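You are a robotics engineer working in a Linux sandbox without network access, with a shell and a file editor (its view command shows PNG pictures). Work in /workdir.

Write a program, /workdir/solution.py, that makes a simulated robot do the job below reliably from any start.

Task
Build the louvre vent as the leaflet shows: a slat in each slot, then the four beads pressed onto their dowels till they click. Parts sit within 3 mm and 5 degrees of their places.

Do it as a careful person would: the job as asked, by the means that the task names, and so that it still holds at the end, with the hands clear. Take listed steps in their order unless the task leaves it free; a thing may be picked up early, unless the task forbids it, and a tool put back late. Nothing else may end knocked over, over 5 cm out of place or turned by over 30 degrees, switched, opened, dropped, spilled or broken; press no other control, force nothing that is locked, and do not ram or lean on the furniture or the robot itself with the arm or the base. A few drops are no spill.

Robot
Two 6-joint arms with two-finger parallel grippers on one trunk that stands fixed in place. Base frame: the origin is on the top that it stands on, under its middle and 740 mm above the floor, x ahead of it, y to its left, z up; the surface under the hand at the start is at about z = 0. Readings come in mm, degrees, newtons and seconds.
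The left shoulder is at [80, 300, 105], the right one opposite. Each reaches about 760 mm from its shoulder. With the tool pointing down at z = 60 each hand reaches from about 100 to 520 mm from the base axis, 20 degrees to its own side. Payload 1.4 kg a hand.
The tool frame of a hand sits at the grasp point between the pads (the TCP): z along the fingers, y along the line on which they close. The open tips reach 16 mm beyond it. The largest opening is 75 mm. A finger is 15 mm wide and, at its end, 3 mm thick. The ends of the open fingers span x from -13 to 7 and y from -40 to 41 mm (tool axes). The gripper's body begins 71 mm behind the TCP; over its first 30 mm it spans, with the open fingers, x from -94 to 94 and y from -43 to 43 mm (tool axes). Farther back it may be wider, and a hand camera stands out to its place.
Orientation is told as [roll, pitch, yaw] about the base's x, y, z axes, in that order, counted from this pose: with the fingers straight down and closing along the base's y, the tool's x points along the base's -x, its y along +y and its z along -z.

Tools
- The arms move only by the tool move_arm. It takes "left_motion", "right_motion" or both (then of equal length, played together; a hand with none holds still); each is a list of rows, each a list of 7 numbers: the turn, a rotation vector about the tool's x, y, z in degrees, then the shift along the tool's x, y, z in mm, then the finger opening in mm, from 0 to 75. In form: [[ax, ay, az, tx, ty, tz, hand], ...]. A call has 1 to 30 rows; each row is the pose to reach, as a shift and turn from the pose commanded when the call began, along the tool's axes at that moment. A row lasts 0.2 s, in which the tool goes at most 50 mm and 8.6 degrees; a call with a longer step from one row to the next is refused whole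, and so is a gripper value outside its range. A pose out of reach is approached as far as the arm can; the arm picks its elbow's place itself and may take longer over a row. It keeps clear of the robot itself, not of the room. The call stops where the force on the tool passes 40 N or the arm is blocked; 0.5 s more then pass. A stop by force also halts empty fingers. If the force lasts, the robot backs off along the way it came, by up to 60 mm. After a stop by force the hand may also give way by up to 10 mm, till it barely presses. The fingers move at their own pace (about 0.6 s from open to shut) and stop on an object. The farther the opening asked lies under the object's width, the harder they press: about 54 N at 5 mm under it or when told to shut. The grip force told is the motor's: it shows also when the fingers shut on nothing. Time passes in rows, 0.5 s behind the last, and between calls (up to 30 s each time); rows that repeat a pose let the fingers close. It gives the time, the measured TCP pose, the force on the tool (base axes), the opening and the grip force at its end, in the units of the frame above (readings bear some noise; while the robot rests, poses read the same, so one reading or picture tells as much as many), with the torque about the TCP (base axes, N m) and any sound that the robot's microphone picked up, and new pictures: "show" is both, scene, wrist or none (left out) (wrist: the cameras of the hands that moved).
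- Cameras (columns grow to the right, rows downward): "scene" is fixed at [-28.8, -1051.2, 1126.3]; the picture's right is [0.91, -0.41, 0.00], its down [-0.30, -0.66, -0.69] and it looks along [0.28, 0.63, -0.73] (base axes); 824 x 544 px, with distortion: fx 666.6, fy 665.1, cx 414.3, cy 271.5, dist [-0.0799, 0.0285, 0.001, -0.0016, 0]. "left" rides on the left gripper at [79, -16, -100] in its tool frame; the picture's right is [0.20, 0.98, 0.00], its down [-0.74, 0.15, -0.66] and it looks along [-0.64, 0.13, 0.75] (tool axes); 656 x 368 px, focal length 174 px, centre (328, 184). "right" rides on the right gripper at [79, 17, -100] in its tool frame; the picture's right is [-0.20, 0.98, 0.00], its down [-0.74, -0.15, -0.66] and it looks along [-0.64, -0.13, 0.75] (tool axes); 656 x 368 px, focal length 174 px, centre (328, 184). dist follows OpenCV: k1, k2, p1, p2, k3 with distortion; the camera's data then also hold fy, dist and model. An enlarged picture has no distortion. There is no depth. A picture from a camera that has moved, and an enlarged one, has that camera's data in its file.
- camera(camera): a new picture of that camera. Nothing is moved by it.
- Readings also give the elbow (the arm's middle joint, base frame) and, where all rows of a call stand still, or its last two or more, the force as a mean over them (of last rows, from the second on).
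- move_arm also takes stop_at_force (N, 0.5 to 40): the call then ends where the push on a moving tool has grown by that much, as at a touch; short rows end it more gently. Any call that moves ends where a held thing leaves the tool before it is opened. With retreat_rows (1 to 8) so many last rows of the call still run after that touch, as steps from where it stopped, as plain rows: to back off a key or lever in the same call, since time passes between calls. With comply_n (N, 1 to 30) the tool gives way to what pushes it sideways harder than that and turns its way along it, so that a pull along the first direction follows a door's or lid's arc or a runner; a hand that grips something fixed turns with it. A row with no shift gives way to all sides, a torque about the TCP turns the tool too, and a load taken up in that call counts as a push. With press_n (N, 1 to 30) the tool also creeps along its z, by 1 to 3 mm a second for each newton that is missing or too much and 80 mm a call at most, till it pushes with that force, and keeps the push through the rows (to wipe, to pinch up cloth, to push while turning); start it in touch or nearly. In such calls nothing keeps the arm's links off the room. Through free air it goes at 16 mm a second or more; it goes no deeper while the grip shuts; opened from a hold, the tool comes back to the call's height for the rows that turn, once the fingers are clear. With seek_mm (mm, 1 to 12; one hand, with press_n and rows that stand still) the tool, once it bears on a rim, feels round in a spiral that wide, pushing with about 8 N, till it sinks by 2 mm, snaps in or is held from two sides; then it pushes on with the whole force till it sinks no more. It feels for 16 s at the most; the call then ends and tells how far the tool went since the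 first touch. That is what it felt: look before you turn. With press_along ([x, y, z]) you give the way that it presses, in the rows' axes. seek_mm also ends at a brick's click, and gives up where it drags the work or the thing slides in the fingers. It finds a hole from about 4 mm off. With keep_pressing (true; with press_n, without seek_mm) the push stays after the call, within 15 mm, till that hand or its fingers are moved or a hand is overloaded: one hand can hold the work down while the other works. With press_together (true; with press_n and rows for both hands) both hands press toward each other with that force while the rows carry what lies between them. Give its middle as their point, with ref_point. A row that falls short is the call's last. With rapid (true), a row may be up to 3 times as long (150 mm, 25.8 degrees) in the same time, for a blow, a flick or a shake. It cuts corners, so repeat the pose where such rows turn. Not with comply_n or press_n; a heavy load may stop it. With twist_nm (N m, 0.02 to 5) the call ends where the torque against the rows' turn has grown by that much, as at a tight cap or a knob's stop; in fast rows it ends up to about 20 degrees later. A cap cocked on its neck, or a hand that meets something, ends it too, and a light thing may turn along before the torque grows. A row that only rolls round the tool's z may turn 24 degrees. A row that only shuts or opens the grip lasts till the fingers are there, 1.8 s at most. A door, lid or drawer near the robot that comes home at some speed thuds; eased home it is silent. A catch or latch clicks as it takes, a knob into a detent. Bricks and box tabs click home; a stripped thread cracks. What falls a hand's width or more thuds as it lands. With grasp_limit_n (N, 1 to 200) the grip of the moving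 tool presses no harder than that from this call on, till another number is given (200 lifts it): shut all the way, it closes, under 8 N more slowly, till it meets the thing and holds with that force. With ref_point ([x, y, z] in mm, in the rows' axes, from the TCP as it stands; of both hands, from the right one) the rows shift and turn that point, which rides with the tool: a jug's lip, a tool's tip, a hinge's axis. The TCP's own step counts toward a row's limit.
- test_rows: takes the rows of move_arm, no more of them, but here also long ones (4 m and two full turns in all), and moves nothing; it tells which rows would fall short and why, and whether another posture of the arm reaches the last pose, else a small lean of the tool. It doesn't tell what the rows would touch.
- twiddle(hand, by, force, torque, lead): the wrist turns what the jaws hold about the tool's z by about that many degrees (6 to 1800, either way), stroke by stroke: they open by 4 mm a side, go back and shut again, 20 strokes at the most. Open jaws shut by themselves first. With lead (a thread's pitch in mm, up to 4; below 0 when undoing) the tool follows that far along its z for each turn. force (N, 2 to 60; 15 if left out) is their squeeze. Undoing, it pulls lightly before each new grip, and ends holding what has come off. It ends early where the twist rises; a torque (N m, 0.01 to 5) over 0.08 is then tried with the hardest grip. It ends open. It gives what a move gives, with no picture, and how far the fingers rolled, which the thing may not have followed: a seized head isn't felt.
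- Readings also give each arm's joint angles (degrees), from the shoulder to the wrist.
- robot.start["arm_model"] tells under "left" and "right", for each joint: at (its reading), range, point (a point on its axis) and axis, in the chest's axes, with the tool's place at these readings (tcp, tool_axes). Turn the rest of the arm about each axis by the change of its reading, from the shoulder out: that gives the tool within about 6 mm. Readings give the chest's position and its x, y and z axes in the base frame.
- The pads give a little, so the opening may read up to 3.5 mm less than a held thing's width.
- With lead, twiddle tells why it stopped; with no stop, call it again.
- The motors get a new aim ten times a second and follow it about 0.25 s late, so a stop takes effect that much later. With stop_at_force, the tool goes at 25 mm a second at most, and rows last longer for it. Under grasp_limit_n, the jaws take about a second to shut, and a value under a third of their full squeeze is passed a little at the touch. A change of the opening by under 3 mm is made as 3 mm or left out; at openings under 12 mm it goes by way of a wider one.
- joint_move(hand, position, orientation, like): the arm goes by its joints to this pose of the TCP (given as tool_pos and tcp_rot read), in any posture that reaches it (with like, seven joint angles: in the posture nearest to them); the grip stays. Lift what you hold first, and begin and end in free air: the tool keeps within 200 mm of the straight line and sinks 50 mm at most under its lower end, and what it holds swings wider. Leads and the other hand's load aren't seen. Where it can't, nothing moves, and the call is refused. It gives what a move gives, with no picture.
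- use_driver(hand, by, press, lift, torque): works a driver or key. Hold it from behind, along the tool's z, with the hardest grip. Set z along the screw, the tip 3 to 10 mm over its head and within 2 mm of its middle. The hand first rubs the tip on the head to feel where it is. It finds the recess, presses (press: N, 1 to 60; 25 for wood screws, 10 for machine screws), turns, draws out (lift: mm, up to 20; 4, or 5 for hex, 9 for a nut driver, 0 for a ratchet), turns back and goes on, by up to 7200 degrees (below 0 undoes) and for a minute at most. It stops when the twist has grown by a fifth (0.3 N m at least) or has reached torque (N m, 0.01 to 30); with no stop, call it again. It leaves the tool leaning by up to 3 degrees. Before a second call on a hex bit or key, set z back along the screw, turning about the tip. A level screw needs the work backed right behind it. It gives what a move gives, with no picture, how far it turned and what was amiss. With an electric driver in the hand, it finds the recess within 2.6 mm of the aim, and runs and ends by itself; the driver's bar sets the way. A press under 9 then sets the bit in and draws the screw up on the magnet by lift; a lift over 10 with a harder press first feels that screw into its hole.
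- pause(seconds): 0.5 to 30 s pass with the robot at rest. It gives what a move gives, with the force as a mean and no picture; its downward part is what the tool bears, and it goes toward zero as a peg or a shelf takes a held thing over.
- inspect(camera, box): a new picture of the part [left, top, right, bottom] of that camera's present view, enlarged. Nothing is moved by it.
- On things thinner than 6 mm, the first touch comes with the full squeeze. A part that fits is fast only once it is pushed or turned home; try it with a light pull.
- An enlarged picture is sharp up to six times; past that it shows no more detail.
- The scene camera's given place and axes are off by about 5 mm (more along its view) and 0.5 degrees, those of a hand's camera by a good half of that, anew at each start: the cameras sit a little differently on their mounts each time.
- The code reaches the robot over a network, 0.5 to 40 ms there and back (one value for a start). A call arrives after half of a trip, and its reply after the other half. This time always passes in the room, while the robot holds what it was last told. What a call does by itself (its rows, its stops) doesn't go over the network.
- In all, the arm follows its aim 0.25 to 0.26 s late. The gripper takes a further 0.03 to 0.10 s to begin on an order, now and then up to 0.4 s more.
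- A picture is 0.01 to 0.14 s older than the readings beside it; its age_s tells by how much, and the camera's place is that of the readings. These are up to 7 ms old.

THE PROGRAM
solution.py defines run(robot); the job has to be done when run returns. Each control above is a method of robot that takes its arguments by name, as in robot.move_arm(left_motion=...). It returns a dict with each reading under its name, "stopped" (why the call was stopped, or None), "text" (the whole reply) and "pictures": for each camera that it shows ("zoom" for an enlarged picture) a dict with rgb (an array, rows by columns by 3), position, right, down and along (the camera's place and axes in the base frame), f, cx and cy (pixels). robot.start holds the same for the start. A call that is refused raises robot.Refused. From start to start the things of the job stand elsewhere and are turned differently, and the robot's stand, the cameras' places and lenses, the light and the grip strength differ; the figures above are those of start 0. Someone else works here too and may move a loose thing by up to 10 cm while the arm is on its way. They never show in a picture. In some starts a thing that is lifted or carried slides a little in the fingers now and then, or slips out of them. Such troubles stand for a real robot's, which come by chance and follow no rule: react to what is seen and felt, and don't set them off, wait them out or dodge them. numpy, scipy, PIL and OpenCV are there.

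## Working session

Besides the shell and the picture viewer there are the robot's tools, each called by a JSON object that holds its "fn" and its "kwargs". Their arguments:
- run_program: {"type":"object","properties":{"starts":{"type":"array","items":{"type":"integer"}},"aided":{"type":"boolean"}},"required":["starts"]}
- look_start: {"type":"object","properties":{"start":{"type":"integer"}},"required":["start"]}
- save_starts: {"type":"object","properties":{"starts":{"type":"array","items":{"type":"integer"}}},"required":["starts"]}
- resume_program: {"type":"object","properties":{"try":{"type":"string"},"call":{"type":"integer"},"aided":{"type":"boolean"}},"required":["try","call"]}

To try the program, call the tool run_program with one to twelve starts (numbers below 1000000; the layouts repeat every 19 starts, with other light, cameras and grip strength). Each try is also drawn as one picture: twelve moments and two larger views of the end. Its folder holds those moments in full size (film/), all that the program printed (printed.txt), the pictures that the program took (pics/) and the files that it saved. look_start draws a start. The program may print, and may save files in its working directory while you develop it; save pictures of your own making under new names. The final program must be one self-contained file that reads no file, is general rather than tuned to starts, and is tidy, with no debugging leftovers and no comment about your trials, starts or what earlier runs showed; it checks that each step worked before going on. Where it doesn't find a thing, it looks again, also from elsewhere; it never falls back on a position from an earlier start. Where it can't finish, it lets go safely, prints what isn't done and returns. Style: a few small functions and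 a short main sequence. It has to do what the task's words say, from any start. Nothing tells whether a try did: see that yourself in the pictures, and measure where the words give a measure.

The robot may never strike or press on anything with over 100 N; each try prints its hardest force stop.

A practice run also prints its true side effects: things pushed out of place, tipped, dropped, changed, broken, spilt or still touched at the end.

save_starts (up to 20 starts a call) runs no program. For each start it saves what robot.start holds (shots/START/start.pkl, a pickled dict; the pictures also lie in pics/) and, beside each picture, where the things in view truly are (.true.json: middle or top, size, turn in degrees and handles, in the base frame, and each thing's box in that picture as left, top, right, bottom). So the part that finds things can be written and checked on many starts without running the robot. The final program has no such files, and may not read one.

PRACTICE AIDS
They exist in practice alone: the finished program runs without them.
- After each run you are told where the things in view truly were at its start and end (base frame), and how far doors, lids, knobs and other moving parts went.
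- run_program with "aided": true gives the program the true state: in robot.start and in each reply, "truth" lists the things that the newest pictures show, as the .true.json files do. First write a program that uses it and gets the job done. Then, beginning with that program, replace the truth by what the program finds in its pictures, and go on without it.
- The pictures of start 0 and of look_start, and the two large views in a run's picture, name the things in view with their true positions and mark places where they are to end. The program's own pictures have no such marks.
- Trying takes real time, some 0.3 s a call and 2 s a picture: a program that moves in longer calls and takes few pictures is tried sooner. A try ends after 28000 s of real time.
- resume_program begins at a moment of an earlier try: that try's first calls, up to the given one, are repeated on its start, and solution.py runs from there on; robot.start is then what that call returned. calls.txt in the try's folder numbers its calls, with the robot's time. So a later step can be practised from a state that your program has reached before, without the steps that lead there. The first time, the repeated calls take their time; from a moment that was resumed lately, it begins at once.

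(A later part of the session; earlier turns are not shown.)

```bash
cd /workdir/dev; wc -l p/*.py; cat p/a_geo.py p/b_shapes.py
```

```text
   99 p/a_geo.py
  143 p/b_shapes.py
  143 p/c_vision.py
   39 p/d_kin.py
  179 p/e_arm.py
  191 p/f_plan.py
  136 p/g_bench.py
  140 p/h_skills.py
   72 p/i_main.py
 1142 total
"""Builds the louvre vent: nine slats into the frame's slots, then four beads onto their dowels.

Lengths are mm and angles degrees. A pose is a 4x4 matrix; a twist is a shift and a rotation vector.
Things are found and followed by fitting models of their edges to the pictures.
"""
import collections
import copy
import functools
import itertools

import cv2
import numpy as np
from scipy.spatial import ConvexHull
from scipy.spatial.transform import Rotation

EX, EY, EZ = np.eye(3)
inv, norm = np.linalg.inv, np.linalg.norm


class Trouble(Exception):
    """A step that did not work out."""


class Lost(Trouble):
    """A thing is no longer where it was thought to be."""

    def __init__(self, thing, how):
        super().__init__(f"the {thing.shape.name} {how}")
        self.thing = thing


# ---------------------------------------------------------------- geometry

def pose(at=(0, 0, 0), turn=(0, 0, 0)):
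    at, w = np.broadcast_arrays(np.asarray(at, float), np.radians(turn))
    angle, K = norm(w, axis=-1)[..., None, None] / np.pi, np.cross(np.eye(3), w[..., None, :])
    M = np.zeros(at.shape[:-1] + (4, 4))
    M[..., :3, :3] = np.eye(3) + np.sinc(angle) * K + np.sinc(angle / 2) ** 2 / 2 * K @ K
    M[..., :3, 3], M[..., 3, 3] = at, 1
    return M


def about(axis, angle):
    return pose(turn=np.multiply.outer(angle, axis))


def along(axis, distance):
    return pose(np.multiply.outer(distance, axis))


def twist(M):
    turn = Rotation.from_matrix(M[..., :3, :3].reshape(-1, 3, 3)).as_rotvec(degrees=True)
    return np.concatenate([M[..., :3, 3], turn.reshape(M.shape[:-2] + (3,))], -1)


def untwist(x):
    return pose(x[..., :3], x[..., 3:])


def carried(M):
    """The matrix that takes a small twist from the axes M into those that M is given in."""
    R = M[:3, :3]
    return np.block([[R, np.radians(np.cross(M[:3, 3], R.T).T)], [0 * R, R]])


def spread(*sigmas):
    return np.diag(np.square(sigmas, dtype=float))


def turned(M, X):
    return np.asarray(X, float) @ np.swapaxes(M[..., :3, :3], -1, -2)


def apply(M, X):
    return turned(M, X) + (M[..., None, :3, 3] if np.ndim(X) > 1 else M[..., :3, 3])


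def unit(v):
    return v / (norm(v, axis=-1, keepdims=True) + 1e-12)


def grid(*axes):
    return np.array(list(itertools.product(*axes)), float)


def solid(points):
    """A convex body as the planes that bound it."""
    return np.unique(ConvexHull(points).equations.round(5), axis=0)


def placed(M, solids):
    back = inv(M)
    return [planes @ back for planes in solids]


def clearance(points, solids):
    """How far each set of points stays from the solids."""
    return np.min([(points @ s[:, :3].T + s[:, 3]).max(-1).min(-1) for s in solids], axis=0)


# ---------------------------------------------------------------- the parts

# How an edge shows: the weights of brightness and redness inside against outside, and whether the sign is known.
BRIGHTER, REDDER, TOP, DARKER, ANY = (1, 0, 1), (0, 2.5, 1), (1, 1, 1), (-1, 0, 1), (1, 1.5, 0)
EDGE = np.dtype([(k, float, 3) for k in ("at", "way", "out", "face", "back", "cue")] + [("length", float), ("weight", float)])
SIDES = (-1, 1)
# A shape's pose as it rests on the bench, the level bars that it then shows (middle x, y, half length, half width),
# and how closely these tell its place.
Pattern = collections.namedtuple("Pattern", "rest level cue bars slack", defaults=[3])


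class Shape:
    """Points on a thing's visible edges, the convex bodies that it fills, and the patterns that it makes from above."""

    def __init__(self, name, *patterns):
        self.name, self.patterns, self.edges, self.solids = name, patterns, np.zeros(0, EDGE), []

    def edge(self, a, b, out, face, cue, back=None, step=3, weight=1):
        """An edge of a face; with the face behind it given, it counts only where it is an outline."""
        a, b = np.array([a, b], float)
        length = norm(b - a)
        new = np.zeros(int(np.ceil(length / step)), EDGE)
        new["at"] = (a + b) / 2 + np.outer((np.arange(len(new)) + .5) / len(new) - .5, b - a) * max(.6, 1 - 1.6 / length)
        new["way"], new["out"], new["face"], new["cue"] = (b - a) / length, out, face, cue
        new["back"], new["length"], new["weight"] = -np.array(face) if back is None else back, length / len(new), weight
        self.edges = np.concatenate([self.edges, new])

    def hull(self, points, cue, step=3):
        """A convex body, seen by its outline. Short edges count more, as they alone tell where a bar ends."""
        hull = ConvexHull(points)
        for i, k in np.ndindex(hull.neighbors.shape):
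            face, back = hull.equations[[i, hull.neighbors[i, k]], :3]
            if i < hull.neighbors[i, k] and face @ back < .999:
                a, b = np.delete(points[hull.simplices[i]], k, 0)
                self.edge(a, b, face + back, face, cue, back, step, 1 if norm(a - b) > 50 else 2.5)
        self.solids.append(solid(points))
        return self

    def add(self, other, M):
        new = other.edges.copy()
        new["at"] = apply(M, new["at"])
        for name in ("way", "out", "face", "back"):
            new[name] = turned(M, new[name])
        self.edges, self.solids = np.concatenate([self.edges, new]), self.solids + placed(M, other.solids)


SLANT, FRAME_TOP, SLOT_YS = 35, 40, -147.6 + 34 * np.arange(9)
DOWELS = [(x * 76.5, y * 120) for x in SIDES for y in SIDES] + [(x * 55, y * 177) for x in SIDES for y in SIDES]


def frame_shape():
    z, run = FRAME_TOP, np.tan(np.radians(SLANT))
    shape = Shape("frame", Pattern(pose(), z, TOP, [(0, 0, 95, 195), (0, 0, -65, 165)]))
    for s in SIDES:
        shape.edge((s * 95, -195, z), (s * 95, 195, z), s * EX, EZ, TOP)
        shape.edge((s * 95, -195, 0), (s * 95, 195, 0), -EZ, s * EX, REDDER, step=6)
        shape.edge((s * 65, -165, 0), (s * 65, 165, 0), -EZ, -s * EX, REDDER, step=6)
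        shape.edge((-65, s * 165, z), (65, s * 165, z), -s * EY, EZ, TOP)
        shape.edge((-65, s * 165, 0), (65, s * 165, 0), -EZ, -s * EY, REDDER, step=6)
        for a, b in zip(np.r_[-165, SLOT_YS + 5.4], np.r_[SLOT_YS - 7, 165]):
            shape.edge((s * 65, a, z), (s * 65, b, z), -s * EX, EZ, TOP)
        for y in SLOT_YS:
            shape.edge((s * 73, y - 4, z), (s * 73, y + 5.4, z), -s * EX, EZ, BRIGHTER)
            shape.edge((s * 65, y + 5.4, z), (s * 73, y + 5.4, z), -EY, EZ, BRIGHTER)
            for k in SIDES:
                shape.edge(*[(s * 65, y + k * 4.14 + d * run, z - d) for d in (6, 31)], -k * EY, -s * EX, BRIGHTER, step=4)
        for k in SIDES:
            shape.edge((k * 95, s * 195, z), (k * 38, s * 195, z), s * EY, EZ, TOP)
            shape.edge((k * 95, s * 195, 0), (k * 45, s * 195, 0), -EZ, s * EY, REDDER, step=6)
        shape.solids += [solid(grid((s * 65, s * 95), (-195, 195), (0, z))), solid(grid((-95, 95), (s * 165, s * 195), (0, z)))]
    for x, y in DOWELS:
        shape.solids.append(solid(grid((x - 2.5, x + 2.5), (y - 2.5, y + 2.5), (z, z + 10))))
        for angle in range(0, 360, 20):
            back, out, face = turned(about(EZ, [angle - 10, angle, angle + 10]), EX)
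            shape.edge((x, y, z + 1) + 3.05 * out, (x, y, z + 6.5) + 3.05 * out, out, face, DARKER, back, step=2)
    return shape


def slat_shape():
    corner = np.array([(72.5, 3, 15), (70.75, 2.43, 16.75), (69.6, .93, 17.9)])
    shape = Shape("slat", Pattern(pose((0, 0, 3), (90, 0, 0)), 4, TOP, [(0, 0, 72, 18)]))
    shape.hull((grid(SIDES, SIDES, SIDES)[:, None] * corner).reshape(-1, 3), ANY, step=2)
    shape.half, shape.offsets, shape.alike = np.array([72.5, 3, 18]), (0, 15, 30, 45), pose(turn=np.eye(4, 3, -1) * 180)
    return shape


def bead_shape(name, half, hole, offsets):
    ends = (-half, half)
    shape = Shape(name, Pattern(pose((0, 0, 6)), 7, REDDER, [(0, 0, half, 12)]))
    shape.hull(np.r_[grid(ends, (-12, 12), (-6, 2.4)), grid(ends, (-8.5, 8.5), [6])], REDDER)
    for s, angle in grid(SIDES, range(0, 360, 30)):
        out, way = turned(about(EZ, angle), [EX, EY])
        rim = (s * hole, 0, 6) + 3.3 * out
        shape.edge(rim - .8 * way, rim + .8 * way, -out, EZ, BRIGHTER, weight=2.5)
    shape.half, shape.hole, shape.offsets, shape.alike = np.array([half, 12, 6]), hole, offsets, about(EZ, [0, 180])
    return shape


@functools.cache
def holder_shape(half, places):
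    """A holder's block, with slats standing at these places along it."""
    patterns = Pattern(pose(), 46, TOP, [(0, y, 72, 3) for y in places]), Pattern(pose(), 14, REDDER, [(0, 0, 50, half)])
    shape = Shape("holder", *(pattern for pattern in patterns if pattern.bars))
    shape.hull(grid((-50, 50), (-half, half), (0, 22)), REDDER)
    for y in places:
        shape.add(SLAT, pose((0, y, 28)))
    return shape


def leaflet_shape():
    shape = Shape("leaflet", Pattern(pose(), 0, BRIGHTER, [(40, 0, 40, 210)], 40))
    corners = np.array([(0, -210, 1), (0, 210, 1), (153, 210, 265), (153, -210, 265)], float)
    face = unit(np.cross(corners[2] - corners[1], EY))
    for a, b in zip(corners, np.roll(corners, -1, 0)):
        shape.edge(a, b, (a + b) / 2 - corners.mean(0), face, BRIGHTER, step=6)
    shape.solids.append(solid(np.r_[corners, corners * (1.25, 1, 0)]))
    return shape


@functools.cache
def hand_shape(opening):
    """The fingers' outlines and the gripper's bodies, in the tool's axes."""
    shape, slope = Shape("hand"), unit(EZ - EX)
    for s in SIDES:
        def at(*points):
            return (np.array(points) + opening / 2 * EY) * (1, s, 1)
        shape.edge(*at((7, 3.35, 13), (7, 6.4, -4)), s * EY, EX, DARKER, step=2)
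        shape.edge(*at((7, 8.05, -12), (7.15, 21.4, -44)), s * EY, EX, DARKER)
        shape.edge(*at((7, -.65, 13), (7.15, 2.8, -44)), EX - s * EY, EX, DARKER, -s * EY)
        shape.edge(*at((-6.3, -.4, 13), (-37.1, 1.4, -20)), -EX - s * EY, -s * EY, DARKER, slope)
        shape.edge(*at((7, .4, 16), (7, 2.2, 16)), EZ, EX, DARKER, step=.6)
        for part in (FINGER[:2], FINGER[1:]):
            shape.solids.append(solid(at(*np.concatenate([grid((back, 7), (0, out), [z]) for z, back, out in part]))))
    shape.solids.append(solid(grid((-94, 12), np.multiply(SIDES, max(48, opening / 2 + 28)), (-56, -200))))
    return shape


FINGER = (16, -5, 2.8), (-8, -28, 7), (-56, -80, 26)  # sections: z, the back edge's x, the thickness
FRAME, SLAT, LEAFLET = frame_shape(), slat_shape(), leaflet_shape()
LONG_BEAD = bead_shape("long bead", 164.5, 120, (45, 65, 85, 105, 130))
SHORT_BEAD = bead_shape("short bead", 88.5, 55, (0, -20, 20, 40, 65))
```

```bash
cd /workdir/dev; cat p/c_vision.py p/d_kin.py
```

```text
# ---------------------------------------------------------------- fitting shapes to pictures

RANDOM = np.random.default_rng(0)


class View:
    """An undistorted picture, or an enlarged part of one, as brightness and redness."""

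    def __init__(self, picture):
        self.rgb = picture["rgb"].astype("f4")
        self.tone = np.dstack([self.rgb.mean(2), self.rgb[..., 0] - self.rgb[..., 1]])
        self.f, self.centre, self.size = picture["f"], np.array([picture["cx"], picture["cy"]]), np.array(self.rgb.shape[1::-1])
        self.camera = pose(picture["position"])
        self.camera[:3, :3] = Rotation.from_matrix(np.transpose([picture[k] for k in ("right", "down", "along")])).as_matrix()

    def project(self, Y):
        return Y[..., :2] / np.maximum(Y[..., 2:], 1) * self.f + self.centre

    def shows(self, Y):
        return (Y[..., 2] > 20) & (abs(self.project(Y) - self.size / 2) < self.size / 2 - 3).all(-1)


def sample(image, pixels):
    return cv2.remap(image, (pixels - .5).astype("f4"), None, cv2.INTER_LINEAR, borderMode=cv2.BORDER_REPLICATE)


def hidden(Y, solids):
    """Which points, in the camera's axes, lie behind one of the solids."""
    found = np.zeros(len(Y), bool)
    for planes in solids:
        rate = Y @ planes[:, :3].T + 1e-9
        meet = -(planes[:, 3] + .3) / rate
        found |= np.where(rate < 0, meet, 0).max(1) < np.where(rate > 0, meet, 1).min(1).clip(max=1)
    return found


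def visible(view, shape, M, hiders):
    """The edge points that should show: the points, their pixels, outward directions, cues and weights."""
    edges = shape.edges
    Y = apply(M, edges["at"])
    ray = unit(Y) @ M[:3, :3]
    plain = (edges["face"] == -edges["back"]).all(1)
    seen = ((edges["face"] * ray).sum(1) * (edges["back"] * ray).sum(1) < -.03 * plain) & view.shows(Y)
    seen[seen] = ~hidden(Y[seen], placed(M, shape.solids) + hiders)
    edges, Y = edges[seen], Y[seen]
    pixels = view.project(Y)
    way, out = (view.project(Y + .1 * turned(M, edges[k])) - pixels for k in ("way", "out"))
    normal = unit(way[:, ::-1] * (-1, 1))
    normal *= np.sign((out * normal).sum(1))[:, None]
    return edges["at"], pixels, normal, edges["cue"], edges["weight"] * (norm(way, axis=1) * edges["length"] * 2.5).clip(max=1.5)


def contrast(step, cue):
    return np.where(cue[..., 2] > 0, (step * cue[..., :2]).sum(-1), norm(step * cue[..., :2], axis=-1))


def nearest_edges(view, pixels, normal, cue, reach):
    """How far along its normal each point's edge lies in the picture, and whether there is one."""
    offsets = np.arange(-reach - 1.5, reach + 1.6, .5)
    lines = pixels[:, None] + normal[:, None] * offsets[:, None]
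    tone = sum(sample(view.tone, lines + (normal[:, ::-1] * (-k, k))[:, None]) for k in (-1, 0, 1)) / 3
    steps = contrast(tone[:, :-4] - tone[:, 4:], cue[:, None])
    a, b, c, offsets = steps[:, :-2], steps[:, 1:-1], steps[:, 2:], offsets[3:-3]
    power = np.where((b >= a) & (b > c), np.minimum(b / (tone[:, 3:-3, 0] + 20), .35), 0)
    best = np.arange(len(pixels)), (power * np.exp(-.5 * (offsets / reach) ** 2)).argmax(1)
    return offsets[best[1]] + .25 * (a - c)[best] / np.minimum((a - 2 * b + c)[best], -1e-6), power[best] > .05


def refine(view, shape, M, doubt, hiders, x):
    """Moves the shape at M by a twist onto the edges. Gives the share that fits, the twist and its doubt."""
    prior = inv(doubt)
    for reach in (4, 3, 2, 1.5):
        X, pixels, normal, cue, weight = visible(view, shape, M @ untwist(x), hiders)
        if not len(X):
            return 0, x, doubt
        offset, there = nearest_edges(view, pixels, normal, cue, reach)
        found = pixels + normal * offset[:, None]
        for k in range(4):
            Y = apply(M @ untwist(x), X)
            miss = ((view.project(Y) - found) * normal).sum(1)
            slope = view.f * np.c_[normal, -(normal * Y[:, :2]).sum(1) / Y[:, 2]] / Y[:, 2:] @ M[:3, :3]
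            J = np.c_[slope, np.radians(np.cross(turned(untwist(x), X), slope))]
            trust = weight * there / (1 + (miss * (2 + k) / reach) ** 2) ** 2 / max(1, reach / 2) ** 2
            left = inv(J.T @ (J * trust[:, None]) + prior)
            x = x - left @ (J.T @ (trust * miss) + prior @ x)
    return (weight * there * (abs(miss) < .8)).sum() / (weight.sum() + 8), x, left


def guesses(view, shape, M, doubt, hiders):
    """Some twists within the doubt that lay the shape's edges roughly on the picture's."""
    X, pixels, normal, cue, weight = visible(view, shape, M, hiders)
    if weight.sum() < 5:
        return []
    chosen = RANDOM.choice(len(X), 120, p=weight / weight.sum())
    X, pixels, normal, cue = X[chosen], pixels[chosen], normal[chosen], cue[chosen]
    root, prior = np.linalg.cholesky(doubt).T, inv(doubt)
    tries = RANDOM.normal(size=(3000, 6)) @ root * 1.3
    width = np.quantile(abs(((view.project(apply(M @ untwist(tries[:100]), X)) - pixels) * normal).sum(-1)).mean(0), .9)
    if width < 1.5:
        return []
    for shrink in (.3, .15, .08):
        blur = np.clip(width * shrink * 1.3, 1.2, 6)
        soft = cv2.GaussianBlur(view.tone, (0, 0), blur)
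        at = view.project(apply(M @ untwist(tries), X))
        inner, outer = sample(soft, at - normal * blur), sample(soft, at + normal * blur)
        score = (contrast(inner - outer, cue) / (inner[..., 0] + outer[..., 0] + 40)).clip(-.03, .15).mean(1)
        best = tries[np.argsort((tries @ prior * tries).sum(1) * 3e-4 - score)[:30]]
        tries = np.r_[best, np.tile(best, (40, 1)) + RANDOM.normal(size=(1200, 6)) @ root * shrink]
    return list(best[[0, 1, 3, 9, 20]])


def locate(view, shape, M, doubt, hiders):
    """The best fit of a shape that is thought to lie at M from the camera."""
    fits = [refine(view, shape, M, doubt, hiders, x) for x in [np.zeros(6)] + guesses(view, shape, M, doubt, hiders)]
    return max(fits, key=lambda fit: fit[0] - .003 * fit[1] @ inv(doubt) @ fit[1])


BENCH_XS, BENCH_YS, CELL = np.arange(20, 720, 3), np.arange(-780, 780, 3), 3


def spots(view, camera, pattern, yaws):
    """Where on the bench a pattern shows best."""
    Y = apply(inv(camera), np.stack(np.broadcast_arrays(BENCH_XS, BENCH_YS[:, None], pattern.level), -1))
    tone = cv2.GaussianBlur(sample(cv2.GaussianBlur(view.tone, (0, 0), .7), view.project(Y)), (0, 0), .8)
    slopes = np.array(np.gradient(tone @ np.array(pattern.cue[:2]))[::-1]) / (tone[..., 0] + 20) * view.shows(Y)
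    slopes = (slopes / (norm(slopes, axis=0) + .04)).astype("f4")
    corners = [[(x + a * abs(dx), y + b * abs(dy), 0) for a, b in ((-1, -1), (1, -1), (1, 1), (-1, 1))[::int(np.sign(dx))]]
               for x, y, dx, dy in pattern.bars]
    sides = [(np.array(bar[i - 1]), np.array(bar[i])) for bar in corners for i in range(4)]
    points = np.concatenate([np.linspace(a, b, int(norm(b - a)) + 1) for a, b in sides])
    inward = np.concatenate([[np.cross(EZ, unit(b - a)) * (1 if norm(b - a) > 50 else 2.5)] * (int(norm(b - a)) + 1) for a, b in sides])
    half, scores = int(norm(points, axis=1).max() / CELL) + 1, []
    for turn in about(EZ, yaws):
        column, row = np.rint(turned(turn, points)[:, :2].T / CELL).astype(int) + half
        kernels = np.zeros((2 * half + 1, 2 * half + 1, 3), "f4")
        np.add.at(kernels, (row, column), turned(turn, inward) / len(points))
        scores.append(sum(cv2.filter2D(slopes[k], -1, kernels[..., k], borderType=cv2.BORDER_CONSTANT) for k in (0, 1)))
    best, yaw = np.max(scores, 0), yaws[np.argmax(scores, 0)]
    peaks = np.argwhere(best == cv2.dilate(best, np.ones((11, 11))))
    peaks = peaks[np.argsort(-best[tuple(peaks.T)])[:30]]
    return [pose((BENCH_XS[j], BENCH_YS[i], 0), (0, 0, yaw[i, j])) for i, j in peaks if best[i, j] > .12]


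# ---------------------------------------------------------------- arm kinematics

SHOULDER, UPPER_ARM, FOREARM, BEND, WRIST, HAND = (20, 0, 105), 264, 252.2, 13.76, 74, (43.3, 0, 166.6)
LIMITS = np.array([[-140, -88, 2, -88, -88, -118], [140, 118, 175, 88, 88, 118]])
AXES = EZ, EY, EY, EY, EX, EZ
LINKS = pose(SHOULDER), along(EZ, UPPER_ARM), along(turned(about(EY, -BEND), EZ), FOREARM), along(EZ, WRIST), pose(), pose(HAND)


def links(q):
    """The poses of the arm's links over its foot, the last being the tool's."""
    return list(itertools.accumulate((about(a, q[..., j]) @ LINKS[j] for j, a in enumerate(AXES)), np.matmul))


def joints(tool):
    """The joint angles for tool poses over the arm's foot; the elbow is straightened past its limit out of reach."""
    wrist = apply(tool, -np.array(HAND))
    heading = np.arctan2(wrist[..., 1], wrist[..., 0])
    R = about(EZ, -np.degrees(heading)) @ tool
    pitch = np.pi - np.arctan2(R[..., 0, 2], -R[..., 2, 2])
    out = np.hypot(wrist[..., 0], wrist[..., 1]) - SHOULDER[0] - WRIST * np.sin(pitch)
    up = wrist[..., 2] - SHOULDER[2] - WRIST * np.cos(pitch)
    fold = np.arccos(np.clip((out ** 2 + up ** 2 - UPPER_ARM ** 2 - FOREARM ** 2) / (2 * UPPER_ARM * FOREARM), -1, 1))
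    lean = np.arctan2(out, up) - np.arctan2(FOREARM * np.sin(fold), UPPER_ARM + FOREARM * np.cos(fold))
    elbow = np.where(fold > .3, fold + np.radians(BEND), 0)
    return np.degrees(np.stack([heading, lean, elbow, pitch - lean - elbow, -np.arcsin(R[..., 1, 2].clip(-1, 1)),
                                np.arctan2(R[..., 1, 0], R[..., 1, 1])], -1))


def leeway(q):
    return np.minimum(q - LIMITS[0], LIMITS[1] - q).min(-1)


def levers(q):
    """For each joint, the lever on which the hand's weight hangs, in metres."""
    chain = links(q)
    return np.stack([np.cross(turned(M, a), chain[-1][..., :3, 3] / 2 + chain[-2][..., :3, 3] / 2 - before[..., :3, 3])[..., 2]
                     for a, M, before in zip(AXES, chain, [pose()] + chain)], -1) / 1000
```

```bash
cd /workdir/dev; cat p/e_arm.py p/f_plan.py
```

```text
# ---------------------------------------------------------------- an arm that learns its own errors

DOWN = about(EY, 180)
FRICTION = np.array([.14, .22, .16, .62, .66, .62])  # how far each motor trails its command
PLAY = np.array([.18, .03, .03, .02, .11, .08])  # how far each link trails its motor
QUIVER = np.array([.25, .28, .3, .65, .75, .7])
# The errors: the foot's pose, then for each joint its offset, its sag, and a rest that changes with the posture.
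ERRORS = spread(10, 10, 2, .5, .5, 1, *[2] * 6, *[4] * 6, *[.2] * 6)
READING = spread(.1, .1, .1, .05, .05, .05)


class Thing:
    """A shape with its pose on the bench and the doubt about it, in its own axes."""

    def __init__(self, shape, M=pose(), doubt=READING):
        self.shape, self.pose, self.doubt = shape, M, doubt

    @property
    def solids(self):
        return placed(self.pose, self.shape.solids)

    def parts(self):
        """What can be picked up here."""
        return [self]

    def give(self, part):
        pass


class Holder(Thing):
    def __init__(self, grooves):
        self.half, self.places = 21 * grooves - 5, tuple(42 * np.arange(grooves) - 21 * (grooves - 1))
        super().__init__(holder_shape(self.half, self.places))

    def parts(self):
        return [Thing(SLAT, self.pose @ pose((0, y, 28))) for y in self.places]

    def give(self, part):
        self.places = tuple(y for y in self.places if abs(y - apply(inv(self.pose), part.pose[:3, 3])[1]) > 21)
        self.shape = holder_shape(self.half, self.places)


class Arm:
    def __init__(self, robot, side, sign):
        self.robot, self.side, self.sign = robot, side, sign
        self.foot = pose((60, 300 * sign, 0))
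        self.errors, self.doubt = np.zeros(24), ERRORS
        self.motors, self.q = np.zeros((2, 6))
        self.read(robot.start)
        self.aim, self.gap = self.motors, self.opening
        self.eye = inv(self.tool()) @ View(robot.start["pictures"][side]).camera
        self.load, self.grip, self.clicks = None, None, 0

    def read(self, reply, path=()):
        """Takes in the readings; the path that led to them tells on which side of its play each link rests."""
        for aim in path:
            self.motors = self.motors.clip(aim - 1.5 * FRICTION, aim + 1.5 * FRICTION)
            self.q = self.q.clip(self.motors - PLAY, self.motors + PLAY)
        turn = Rotation.from_euler("xyz", reply[self.side + "_tcp_rot"], degrees=True).as_rotvec(degrees=True)
        self.motors = joints(inv(self.foot) @ pose(reply[self.side + "_tool_pos"], turn) @ DOWN)
        self.q = self.q.clip(self.motors - PLAY, self.motors + PLAY)
        self.opening = reply[self.side + "_opening"]

    def bend(self, q, errors):
        return errors[..., 6:12] + errors[..., 12:18] * levers(q) + errors[..., 18:]

    def chain(self, q, errors=None):
        errors = self.errors if errors is None else errors
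        return [self.foot @ untwist(errors[..., :6]) @ M for M in links(q + self.bend(q, errors))]

    def tool(self, q=None):
        """Where the tool truly is at these joint readings."""
        return self.chain(self.q if q is None else q)[-1]

    def solve(self, tool):
        true = joints(inv(self.foot @ untwist(self.errors[:6])) @ tool)
        return true - self.bend(true - self.errors[6:12], self.errors)

    def play(self, postures, gap=None, **options):
        """Moves through the postures; gives the last reply, which is that of a stop if there was one."""
        self.gap = self.gap if gap is None else gap
        path, before = [self.aim], self.q
        for q in postures:
            steps = links(np.linspace(path[-1], q, 9))[-1]
            steps = twist(inv(steps[:-1]) @ steps[1:])
            count = 8 * max(norm(steps[:, :3], axis=1).max() / 40, norm(steps[:, 3:], axis=1).max() / 7)
            path.extend(np.linspace(path[-1], q, int(count) + 2)[1:])
        for i in range(1, len(path), 30):
            part = np.array(path[i:i + 30])
            rows = np.roll(twist(inv(links(self.aim)[-1]) @ links(part)[-1]), 3, axis=1)
            reply = self.robot.move_arm(**{self.side + "_motion": np.c_[rows, [self.gap] * len(rows)].tolist()}, **options)
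            self.read(reply, () if reply["stopped"] else part)
            self.clicks += any(sound in str(reply.get("heard")) for sound in ("snap", "click"))
            self.aim = self.motors if reply["stopped"] else part[-1]
            if reply["stopped"]:
                break
        keep = np.r_[np.ones(18), np.full(6, np.exp(-norm(self.q - before) / 40))]
        self.errors, self.doubt = self.errors * keep, self.doubt * np.outer(keep, keep) + ERRORS * (1 - keep ** 2)
        if self.load:
            self.load.pose = self.tool() @ self.grip
            if self.opening < 1.5:
                part, self.load = self.load, None
                raise Lost(part, "slipped out of the fingers")
        return reply

    def line(self, goal, speed=60):
        """Postures that lead the tool straight to the goal, each joint led by what its friction takes."""
        start = self.tool()
        way = twist(inv(start) @ goal)
        count = int(max(norm(way[:3]), 3 * norm(way[3:])) / speed * 5) + 2
        path = self.solve(start @ untwist(np.outer(np.linspace(0, 1, count), way)))
        if leeway(path).min() < 0:
            raise Trouble("out of reach")
        leads = itertools.accumulate(np.diff(path, axis=0), lambda lead, step: (lead + 6 * step).clip(-FRICTION - PLAY, FRICTION + PLAY),
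                                     initial=self.aim - self.q)
        return (path + list(leads))[1:]

    def slide(self, goal, speed=60, gap=None, **options):
        return self.play(self.line(goal, speed), gap, **options)

    def settle(self, goal, shake=2.5):
        """Comes to rest at a goal nearby, in free air: a fading quiver takes the joints' friction out."""
        for _ in range(3):
            q = self.solve(goal)
            quiver = np.arange(shake, .55, -.18)
            self.play([q + QUIVER * size * (-1) ** i for i, size in enumerate(quiver)] + [q])
            close = (abs(twist(inv(goal) @ self.tool())) < (1.3, 1.3, 1.3, .5, .5, .5)).all()
            self.aim = self.aim + (self.q - self.aim) * (.25 if close else .8)
            if close:
                break

    def fingers(self, gap, **options):
        return self.play([self.aim] * 3, gap, **options)

    def view(self, box=(0, 0, 656, 368)):
        return View(self.robot.inspect(camera=self.side, box=list(box))["pictures"]["zoom"])

    def find_fingers(self):
        """Finds out how the camera truly sits against the fingers."""
        M = inv(self.eye)
        mount = carried(self.eye) @ spread(3, 3, 3, .35, .35, .35) @ carried(self.eye).T
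        score, x, _ = locate(self.view((164, 130, 492, 314)), hand_shape(round(self.opening, 1)), M, mount, [])
        if score > .6:
            self.eye = inv(M @ untwist(x))
        return score > .6

    def hiders(self, things):
        camera = self.tool() @ self.eye
        return placed(inv(self.eye), hand_shape(round(self.opening, 1)).solids) + placed(inv(camera), [s for t in things for s in t.solids])

    def see(self, view, thing, others, least=.45):
        """Fits a thing that is not in this hand, and learns from it where the arm and the thing are."""
        tool = self.tool()
        to_thing = carried(inv(thing.pose) @ tool)
        effect = -to_thing @ twist(inv(tool) @ self.chain(self.q, self.errors + .01 * np.eye(24))[-1]).T / .01
        doubt = effect @ self.doubt @ effect.T + thing.doubt + to_thing @ READING @ to_thing.T
        M = inv(tool @ self.eye) @ thing.pose
        score, x, left = locate(view, thing.shape, M, doubt, self.hiders(others))
        if score < least:
            return 0
        gain, own = self.doubt @ effect.T @ inv(doubt), thing.doubt @ inv(doubt)
        self.errors, self.doubt = self.errors + gain @ x, self.doubt - gain @ (doubt - left) @ gain.T
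        if thing.doubt.any():
            thing.pose = self.tool() @ self.eye @ M @ untwist(x)
            thing.doubt = thing.doubt - own @ (doubt - left) @ own.T
        if self.load:
            self.load.pose = self.tool() @ self.grip
        return score

    def see_load(self, view, others, slip=1):
        """Fits the thing in this hand, which may have slid and turned between the pads."""
        doubt = carried(inv(self.grip)) @ spread(slip, .3, slip, .7, slip, .4) @ carried(inv(self.grip)).T
        score, x, _ = locate(view, self.load.shape, inv(self.eye) @ self.grip, doubt, self.hiders(others))
        if score > .4:
            self.grip = self.grip @ untwist(x)
            self.load.pose = self.tool() @ self.grip
        return score > .4


# ---------------------------------------------------------------- choosing grips and ways

FIXTURES = [np.array([[0, 0, 1, 4.]])] + [solid(grid((x - r, x + r), (y - r, y + r), (0, 170)))
                                          for x, y, r in ((0, 0, 55), (60, 300, 45), (60, -300, 45))]
HOVER, DETOUR = 42, 8  # the height over a grip; what a hand-over costs


@functools.cache
def hand_bulk(opening, sign):
    """The hand with its camera and wrist, with a margin: its solids, and points on them."""
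    wide = max(51, opening / 2 + 31)
    parts = [grid(np.linspace(-98, 15, 4), np.linspace(-wide, wide, 4), (-53, -95)), grid((-85, 0), (-42, 42), (-95, -215)),
             grid((58, 102), np.add((-22, 22), -17 * sign), (-80, -130))]
    fingers = [grid(np.linspace(back, 7, 3), np.multiply(SIDES, opening / 2 + out), [z])
               for z, back, out in np.r_[np.linspace(*FINGER[:2], 4), np.linspace(*FINGER[1:], 3)[1:]]]
    return hand_shape(opening).solids[:4] + [solid(part) for part in parts], np.concatenate(parts + fingers)


def width_in(shape, grip):
    return 2 * shape.half[abs(grip[1, :3]).argmax()]


def gap_for(shape, grip):
    """The opening that takes the thing with some room."""
    return max(width_in(shape, grip) + 9, 18)


@functools.cache
def grips_of(shape):
    """The ways to hold a bar, as its poses in the tool's axes, and how awkward each is."""
    grips, costs = [], []
    for roll, flip, offset, tilt in grid(range(0, 360, 90), (0, 180), shape.offsets, range(-30, 51, 10)):
        half = shape.half[1 if roll % 180 else 2]
        depth = min(13, 2 * half - 1.5 - 7 * abs(np.sin(np.radians(tilt))))
        grips.append(pose((0, 0, 16), (0, tilt, 0)) @ pose((-offset, 0, half - depth)) @ DOWN @ about(EX, roll) @ about(EZ, flip))
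        costs.append((tilt / 30) ** 2 + ((offset - shape.offsets[0]) / 40) ** 2 + (3 if roll % 180 else 0))
    return np.array(grips), np.array(costs)


def room(bench, arm, tools, gap, skip=(), load=False):
    """How far the hand, and with it its load if asked, stays from everything else at these tool poses."""
    things = [t for t in bench.things if t not in skip and t is not arm.load]
    other = bench.other(arm)
    solids, points = hand_bulk(round(gap), arm.sign)
    if load and arm.load:
        points = np.r_[points, apply(arm.grip, arm.load.shape.edges["at"][::6])]
    around = FIXTURES + [s for t in things for s in t.solids]
    around += [] if other in skip else placed(other.tool(), hand_bulk(round(other.opening), other.sign)[0])
    marks = np.concatenate([apply(t.pose, t.shape.edges["at"][::7]) for t in things] + [[(0, 0, -999)]])
    return np.minimum(clearance(apply(tools, points), around), clearance(apply(inv(tools), marks), solids))


def strain(bench, arm, stations, gap, skip=()):
    """For each row of tool poses that the hand has to pass, how tight it is; infinite where it can't be done."""
    spare = leeway(arm.solve(stations)).min(1)
    cost, can = np.full(len(stations), np.inf), spare > 3
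    if can.any():
        free = room(bench, arm, stations[can, 0], gap, skip)
        cost[can] = np.where(free > .5, 4 * np.exp(-spare[can] / 6) + 4 * np.exp(-free.clip(0) / 3), np.inf)
    return cost


def picking(bench, arm, thing):
    """The cost of taking the thing up with each of its grips."""
    grips, cost = grips_of(thing.shape)
    tools = thing.pose @ inv(grips)
    cost = np.where(abs(tools[:, 2, 1]) < .75, cost, np.inf) + 3 * abs(tools[:, 2, 1])
    stations = np.stack([along(EZ, up) @ tools for up in (0, HOVER)], 1)
    gaps = np.array([gap_for(thing.shape, grip) for grip in grips])
    for gap in set(gaps):
        some = (gaps == gap) & (tools[:, 2, 2] < -.4) & np.isfinite(cost)
        cost[(gaps == gap) & ~some] = np.inf
        cost[some] += strain(bench, arm, stations[some], gap, [bench.other(arm)])
    return cost


def placing(bench, arm, shape, grips, seat, skip=()):
    """The cost of putting a thing held by each grip at its seat, for each of its turns that look alike."""
    ways = (grips[:, None] @ shape.alike).reshape(-1, 4, 4)
    cost = np.full(len(ways), np.inf)
    some = (abs(ways[:, 1, 1]) > .95) & (ways[:, 2, 2] < -.4)
    stations = np.stack([seat.pose @ along(EZ, up) @ inv(ways[some]) for up in (seat.release, seat.entry + 25)], 1)
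    cost[some] = strain(bench, arm, stations, 2 * shape.half[1] + 8, [bench.other(arm), *skip])
    return cost.reshape(len(grips), -1)


def onward(bench, arm, shape, seat, skip=()):
    """For each grip, the cost from holding the thing on: of placing it, or of passing it to the other hand."""
    grips, cost = grips_of(shape)
    return np.minimum(placing(bench, arm, shape, grips, seat, skip).min(1), DETOUR + cost)


def plan_pick(bench, arms, sources, seat):
    """The cheapest way to get a part for the seat: the arm, where the part is, the part and the grip."""
    best = (np.inf,)
    for arm in arms:
        rest = onward(bench, arm, seat.shape, seat, sources * (len(sources) == 1))
        for source, part in ((source, part) for source in sources for part in source.parts() if part.shape is seat.shape):
            cost = picking(bench, arm, part) + rest + norm(part.pose[:3, 3] - seat.pose[:3, 3]) / 500
            best = min(best, (cost.min(), arm, source, part, grips_of(seat.shape)[0][cost.argmin()]), key=lambda plan: plan[0])
    if np.isinf(best[0]):
        raise Trouble(f"no {seat.shape.name} can be reached")
    return best[1:]


MEETINGS = np.array([pose((x, y, z), (0, 0, yaw)) @ about(EX, roll) for x, y, z, yaw, roll in
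                     grid((240, 300, 360), (-50, 0, 50), (150, 210), (-20, 0, 20, 160, 180, 200), range(0, 360, 30))])


def plan_meeting(bench, giver, seat):
    """Where the other hand can best take the giver's load, and with which grip."""
    taker, thing = bench.other(giver), giver.load
    grips, cost = grips_of(thing.shape)
    cost = cost + onward(bench, taker, thing.shape, seat, [thing])
    solids, points = hand_bulk(round(giver.opening + 12), giver.sign)
    for i, grip in enumerate(grips):
        own_solids, own_points = hand_bulk(round(gap_for(thing.shape, grip)), taker.sign)
        M = np.array([giver.grip @ inv(grip) @ along(EZ, -back) for back in (0, 20)])
        free = min(clearance(apply(M, own_points), solids + placed(giver.grip, thing.shape.solids)).min() + 2,
                   clearance(apply(inv(M), points), own_solids).min())
        cost[i] += np.inf if free < 5 else 4 * np.exp(-free / 8)
    giving = strain(bench, giver, MEETINGS[:, None] @ inv(giver.grip) @ along(EZ, [0, -HOVER]), giver.opening + 12, [taker])
    places, best = np.argsort(giving)[:min(250, np.isfinite(giving).sum())], (np.inf,)
    for i in np.argsort(cost)[:40]:
        if cost[i] < best[0] and len(places):
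            stations = MEETINGS[places, None] @ inv(grips[i]) @ along(EZ, [0, -HOVER])
            total = cost[i] + giving[places] + strain(bench, taker, stations, gap_for(thing.shape, grips[i]), [giver, thing])
            best = min(best, (total.min(), MEETINGS[places[total.argmin()]], grips[i]), key=lambda plan: plan[0])
    if np.isinf(best[0]):
        raise Trouble(f"the hands can't pass the {thing.shape.name}")
    return best[1:]


def plan_look(bench, arm, point, turn, distance):
    """A pose within reach that points the tool at a place, as near as can be to the wanted turn and distance."""
    changes = RANDOM.normal(size=(800, 4)) * np.linspace(0, 1.5, 800)[:, None]
    tools = pose(point, turn + changes[:, :3] * 30) @ DOWN @ along(EZ, -distance - abs(changes[:, 3]) * 120)
    cost = norm(changes, axis=1) + strain(bench, arm, along(EZ, [-25, 0]) @ tools[:, None], 75) + 9 * (tools[:, 2, 3] < 95)
    if np.isinf(cost.min()):
        raise Trouble("there is no place to look from")
    return tools[cost.argmin()]


def plan_press(bench, spot):
    """The arm and the tool pose that best set the shut fingertips on a spot, against its z."""
    yaw, tilt = grid(range(0, 360, 30), range(-30, 31, 10)).T
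    tools = spot @ about(EZ, yaw) @ about(EY, tilt) @ DOWN @ along(EZ, -16)
    stations = along(spot[:3, 2], [12, 35]) @ tools[:, None]
    costs = np.array([(tilt / 15) ** 2 + strain(bench, arm, stations, 0, [bench.other(arm)]) + norm(arm.tool() - spot) / 400 for arm in bench.arms])
    if np.isinf(costs.min()):
        raise Trouble("no hand can press there")
    i, k = np.unravel_index(costs.argmin(), costs.shape)
    return bench.arms[i], tools[k]


def plan_aside(bench, arm):
    """A free place on the bench to lay the load down."""
    shape = arm.load.shape
    rest = min(about(EX, [0, 90, 180, 270]), key=lambda roll: (roll @ inv(arm.grip))[2, 2])
    rest = along(EZ, abs(rest[2, :3]) @ shape.half) @ rest
    x, y, yaw = grid(range(150, 520, 40), range(-520, 521, 40), range(0, 360, 30)).T
    places = along(EX, x) @ along(EY, y) @ about(EZ, yaw) @ rest
    solids = FIXTURES[1:] + [s for t in bench.things if t is not arm.load for s in t.solids]
    places = places[clearance(apply(places, np.linspace(-EX, EX, 9) * shape.half), solids) > 55]
    stations = along(EZ, [2, HOVER]) @ places[:, None] @ inv(arm.grip)
    cost = strain(bench, arm, stations, gap_for(shape, arm.grip)) + norm(places[:, :3, 3] - arm.load.pose[:3, 3], axis=1) / 200
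    if np.isinf(cost.min(initial=np.inf)):
        raise Trouble("there is no free place on the bench")
    return places[cost.argmin()]


def plan_way(bench, arm, goal):
    """Postures from here to the goal posture, in an arch just high enough to clear everything."""
    count = int(abs(goal - arm.q).max() / 4) + 6
    t = (1 - np.cos(np.linspace(0, np.pi, count)))[:, None] / 2
    ways = []
    for height, ahead in grid((0, 6, 14, 25, 40), (0, .3, -.3)):
        way = arm.q + (goal - arm.q) * t - height * np.sin(np.pi * t) ** .7 * (0, 1, ahead * 2, 0, 0, 0)
        way = way.clip(LIMITS[0] + 1, LIMITS[1] - 1)
        tools = arm.tool(way)
        free = room(bench, arm, tools, max(arm.gap, arm.opening), load=True)
        need = np.minimum(*[free[end] - 2 + .25 * norm(tools[:, :3, 3] - tools[end, :3, 3], axis=1) for end in (0, -1)])
        ways.append(((free - np.minimum(need, 22)).min(), free[1:].min() - min(free[0], 3), way[1:]))
        if ways[-1][0] >= 0:
            break
    _, free, way = max(ways, key=lambda w: w[0])
    if free < 0:
        raise Trouble("there is no free way")
    return way
```

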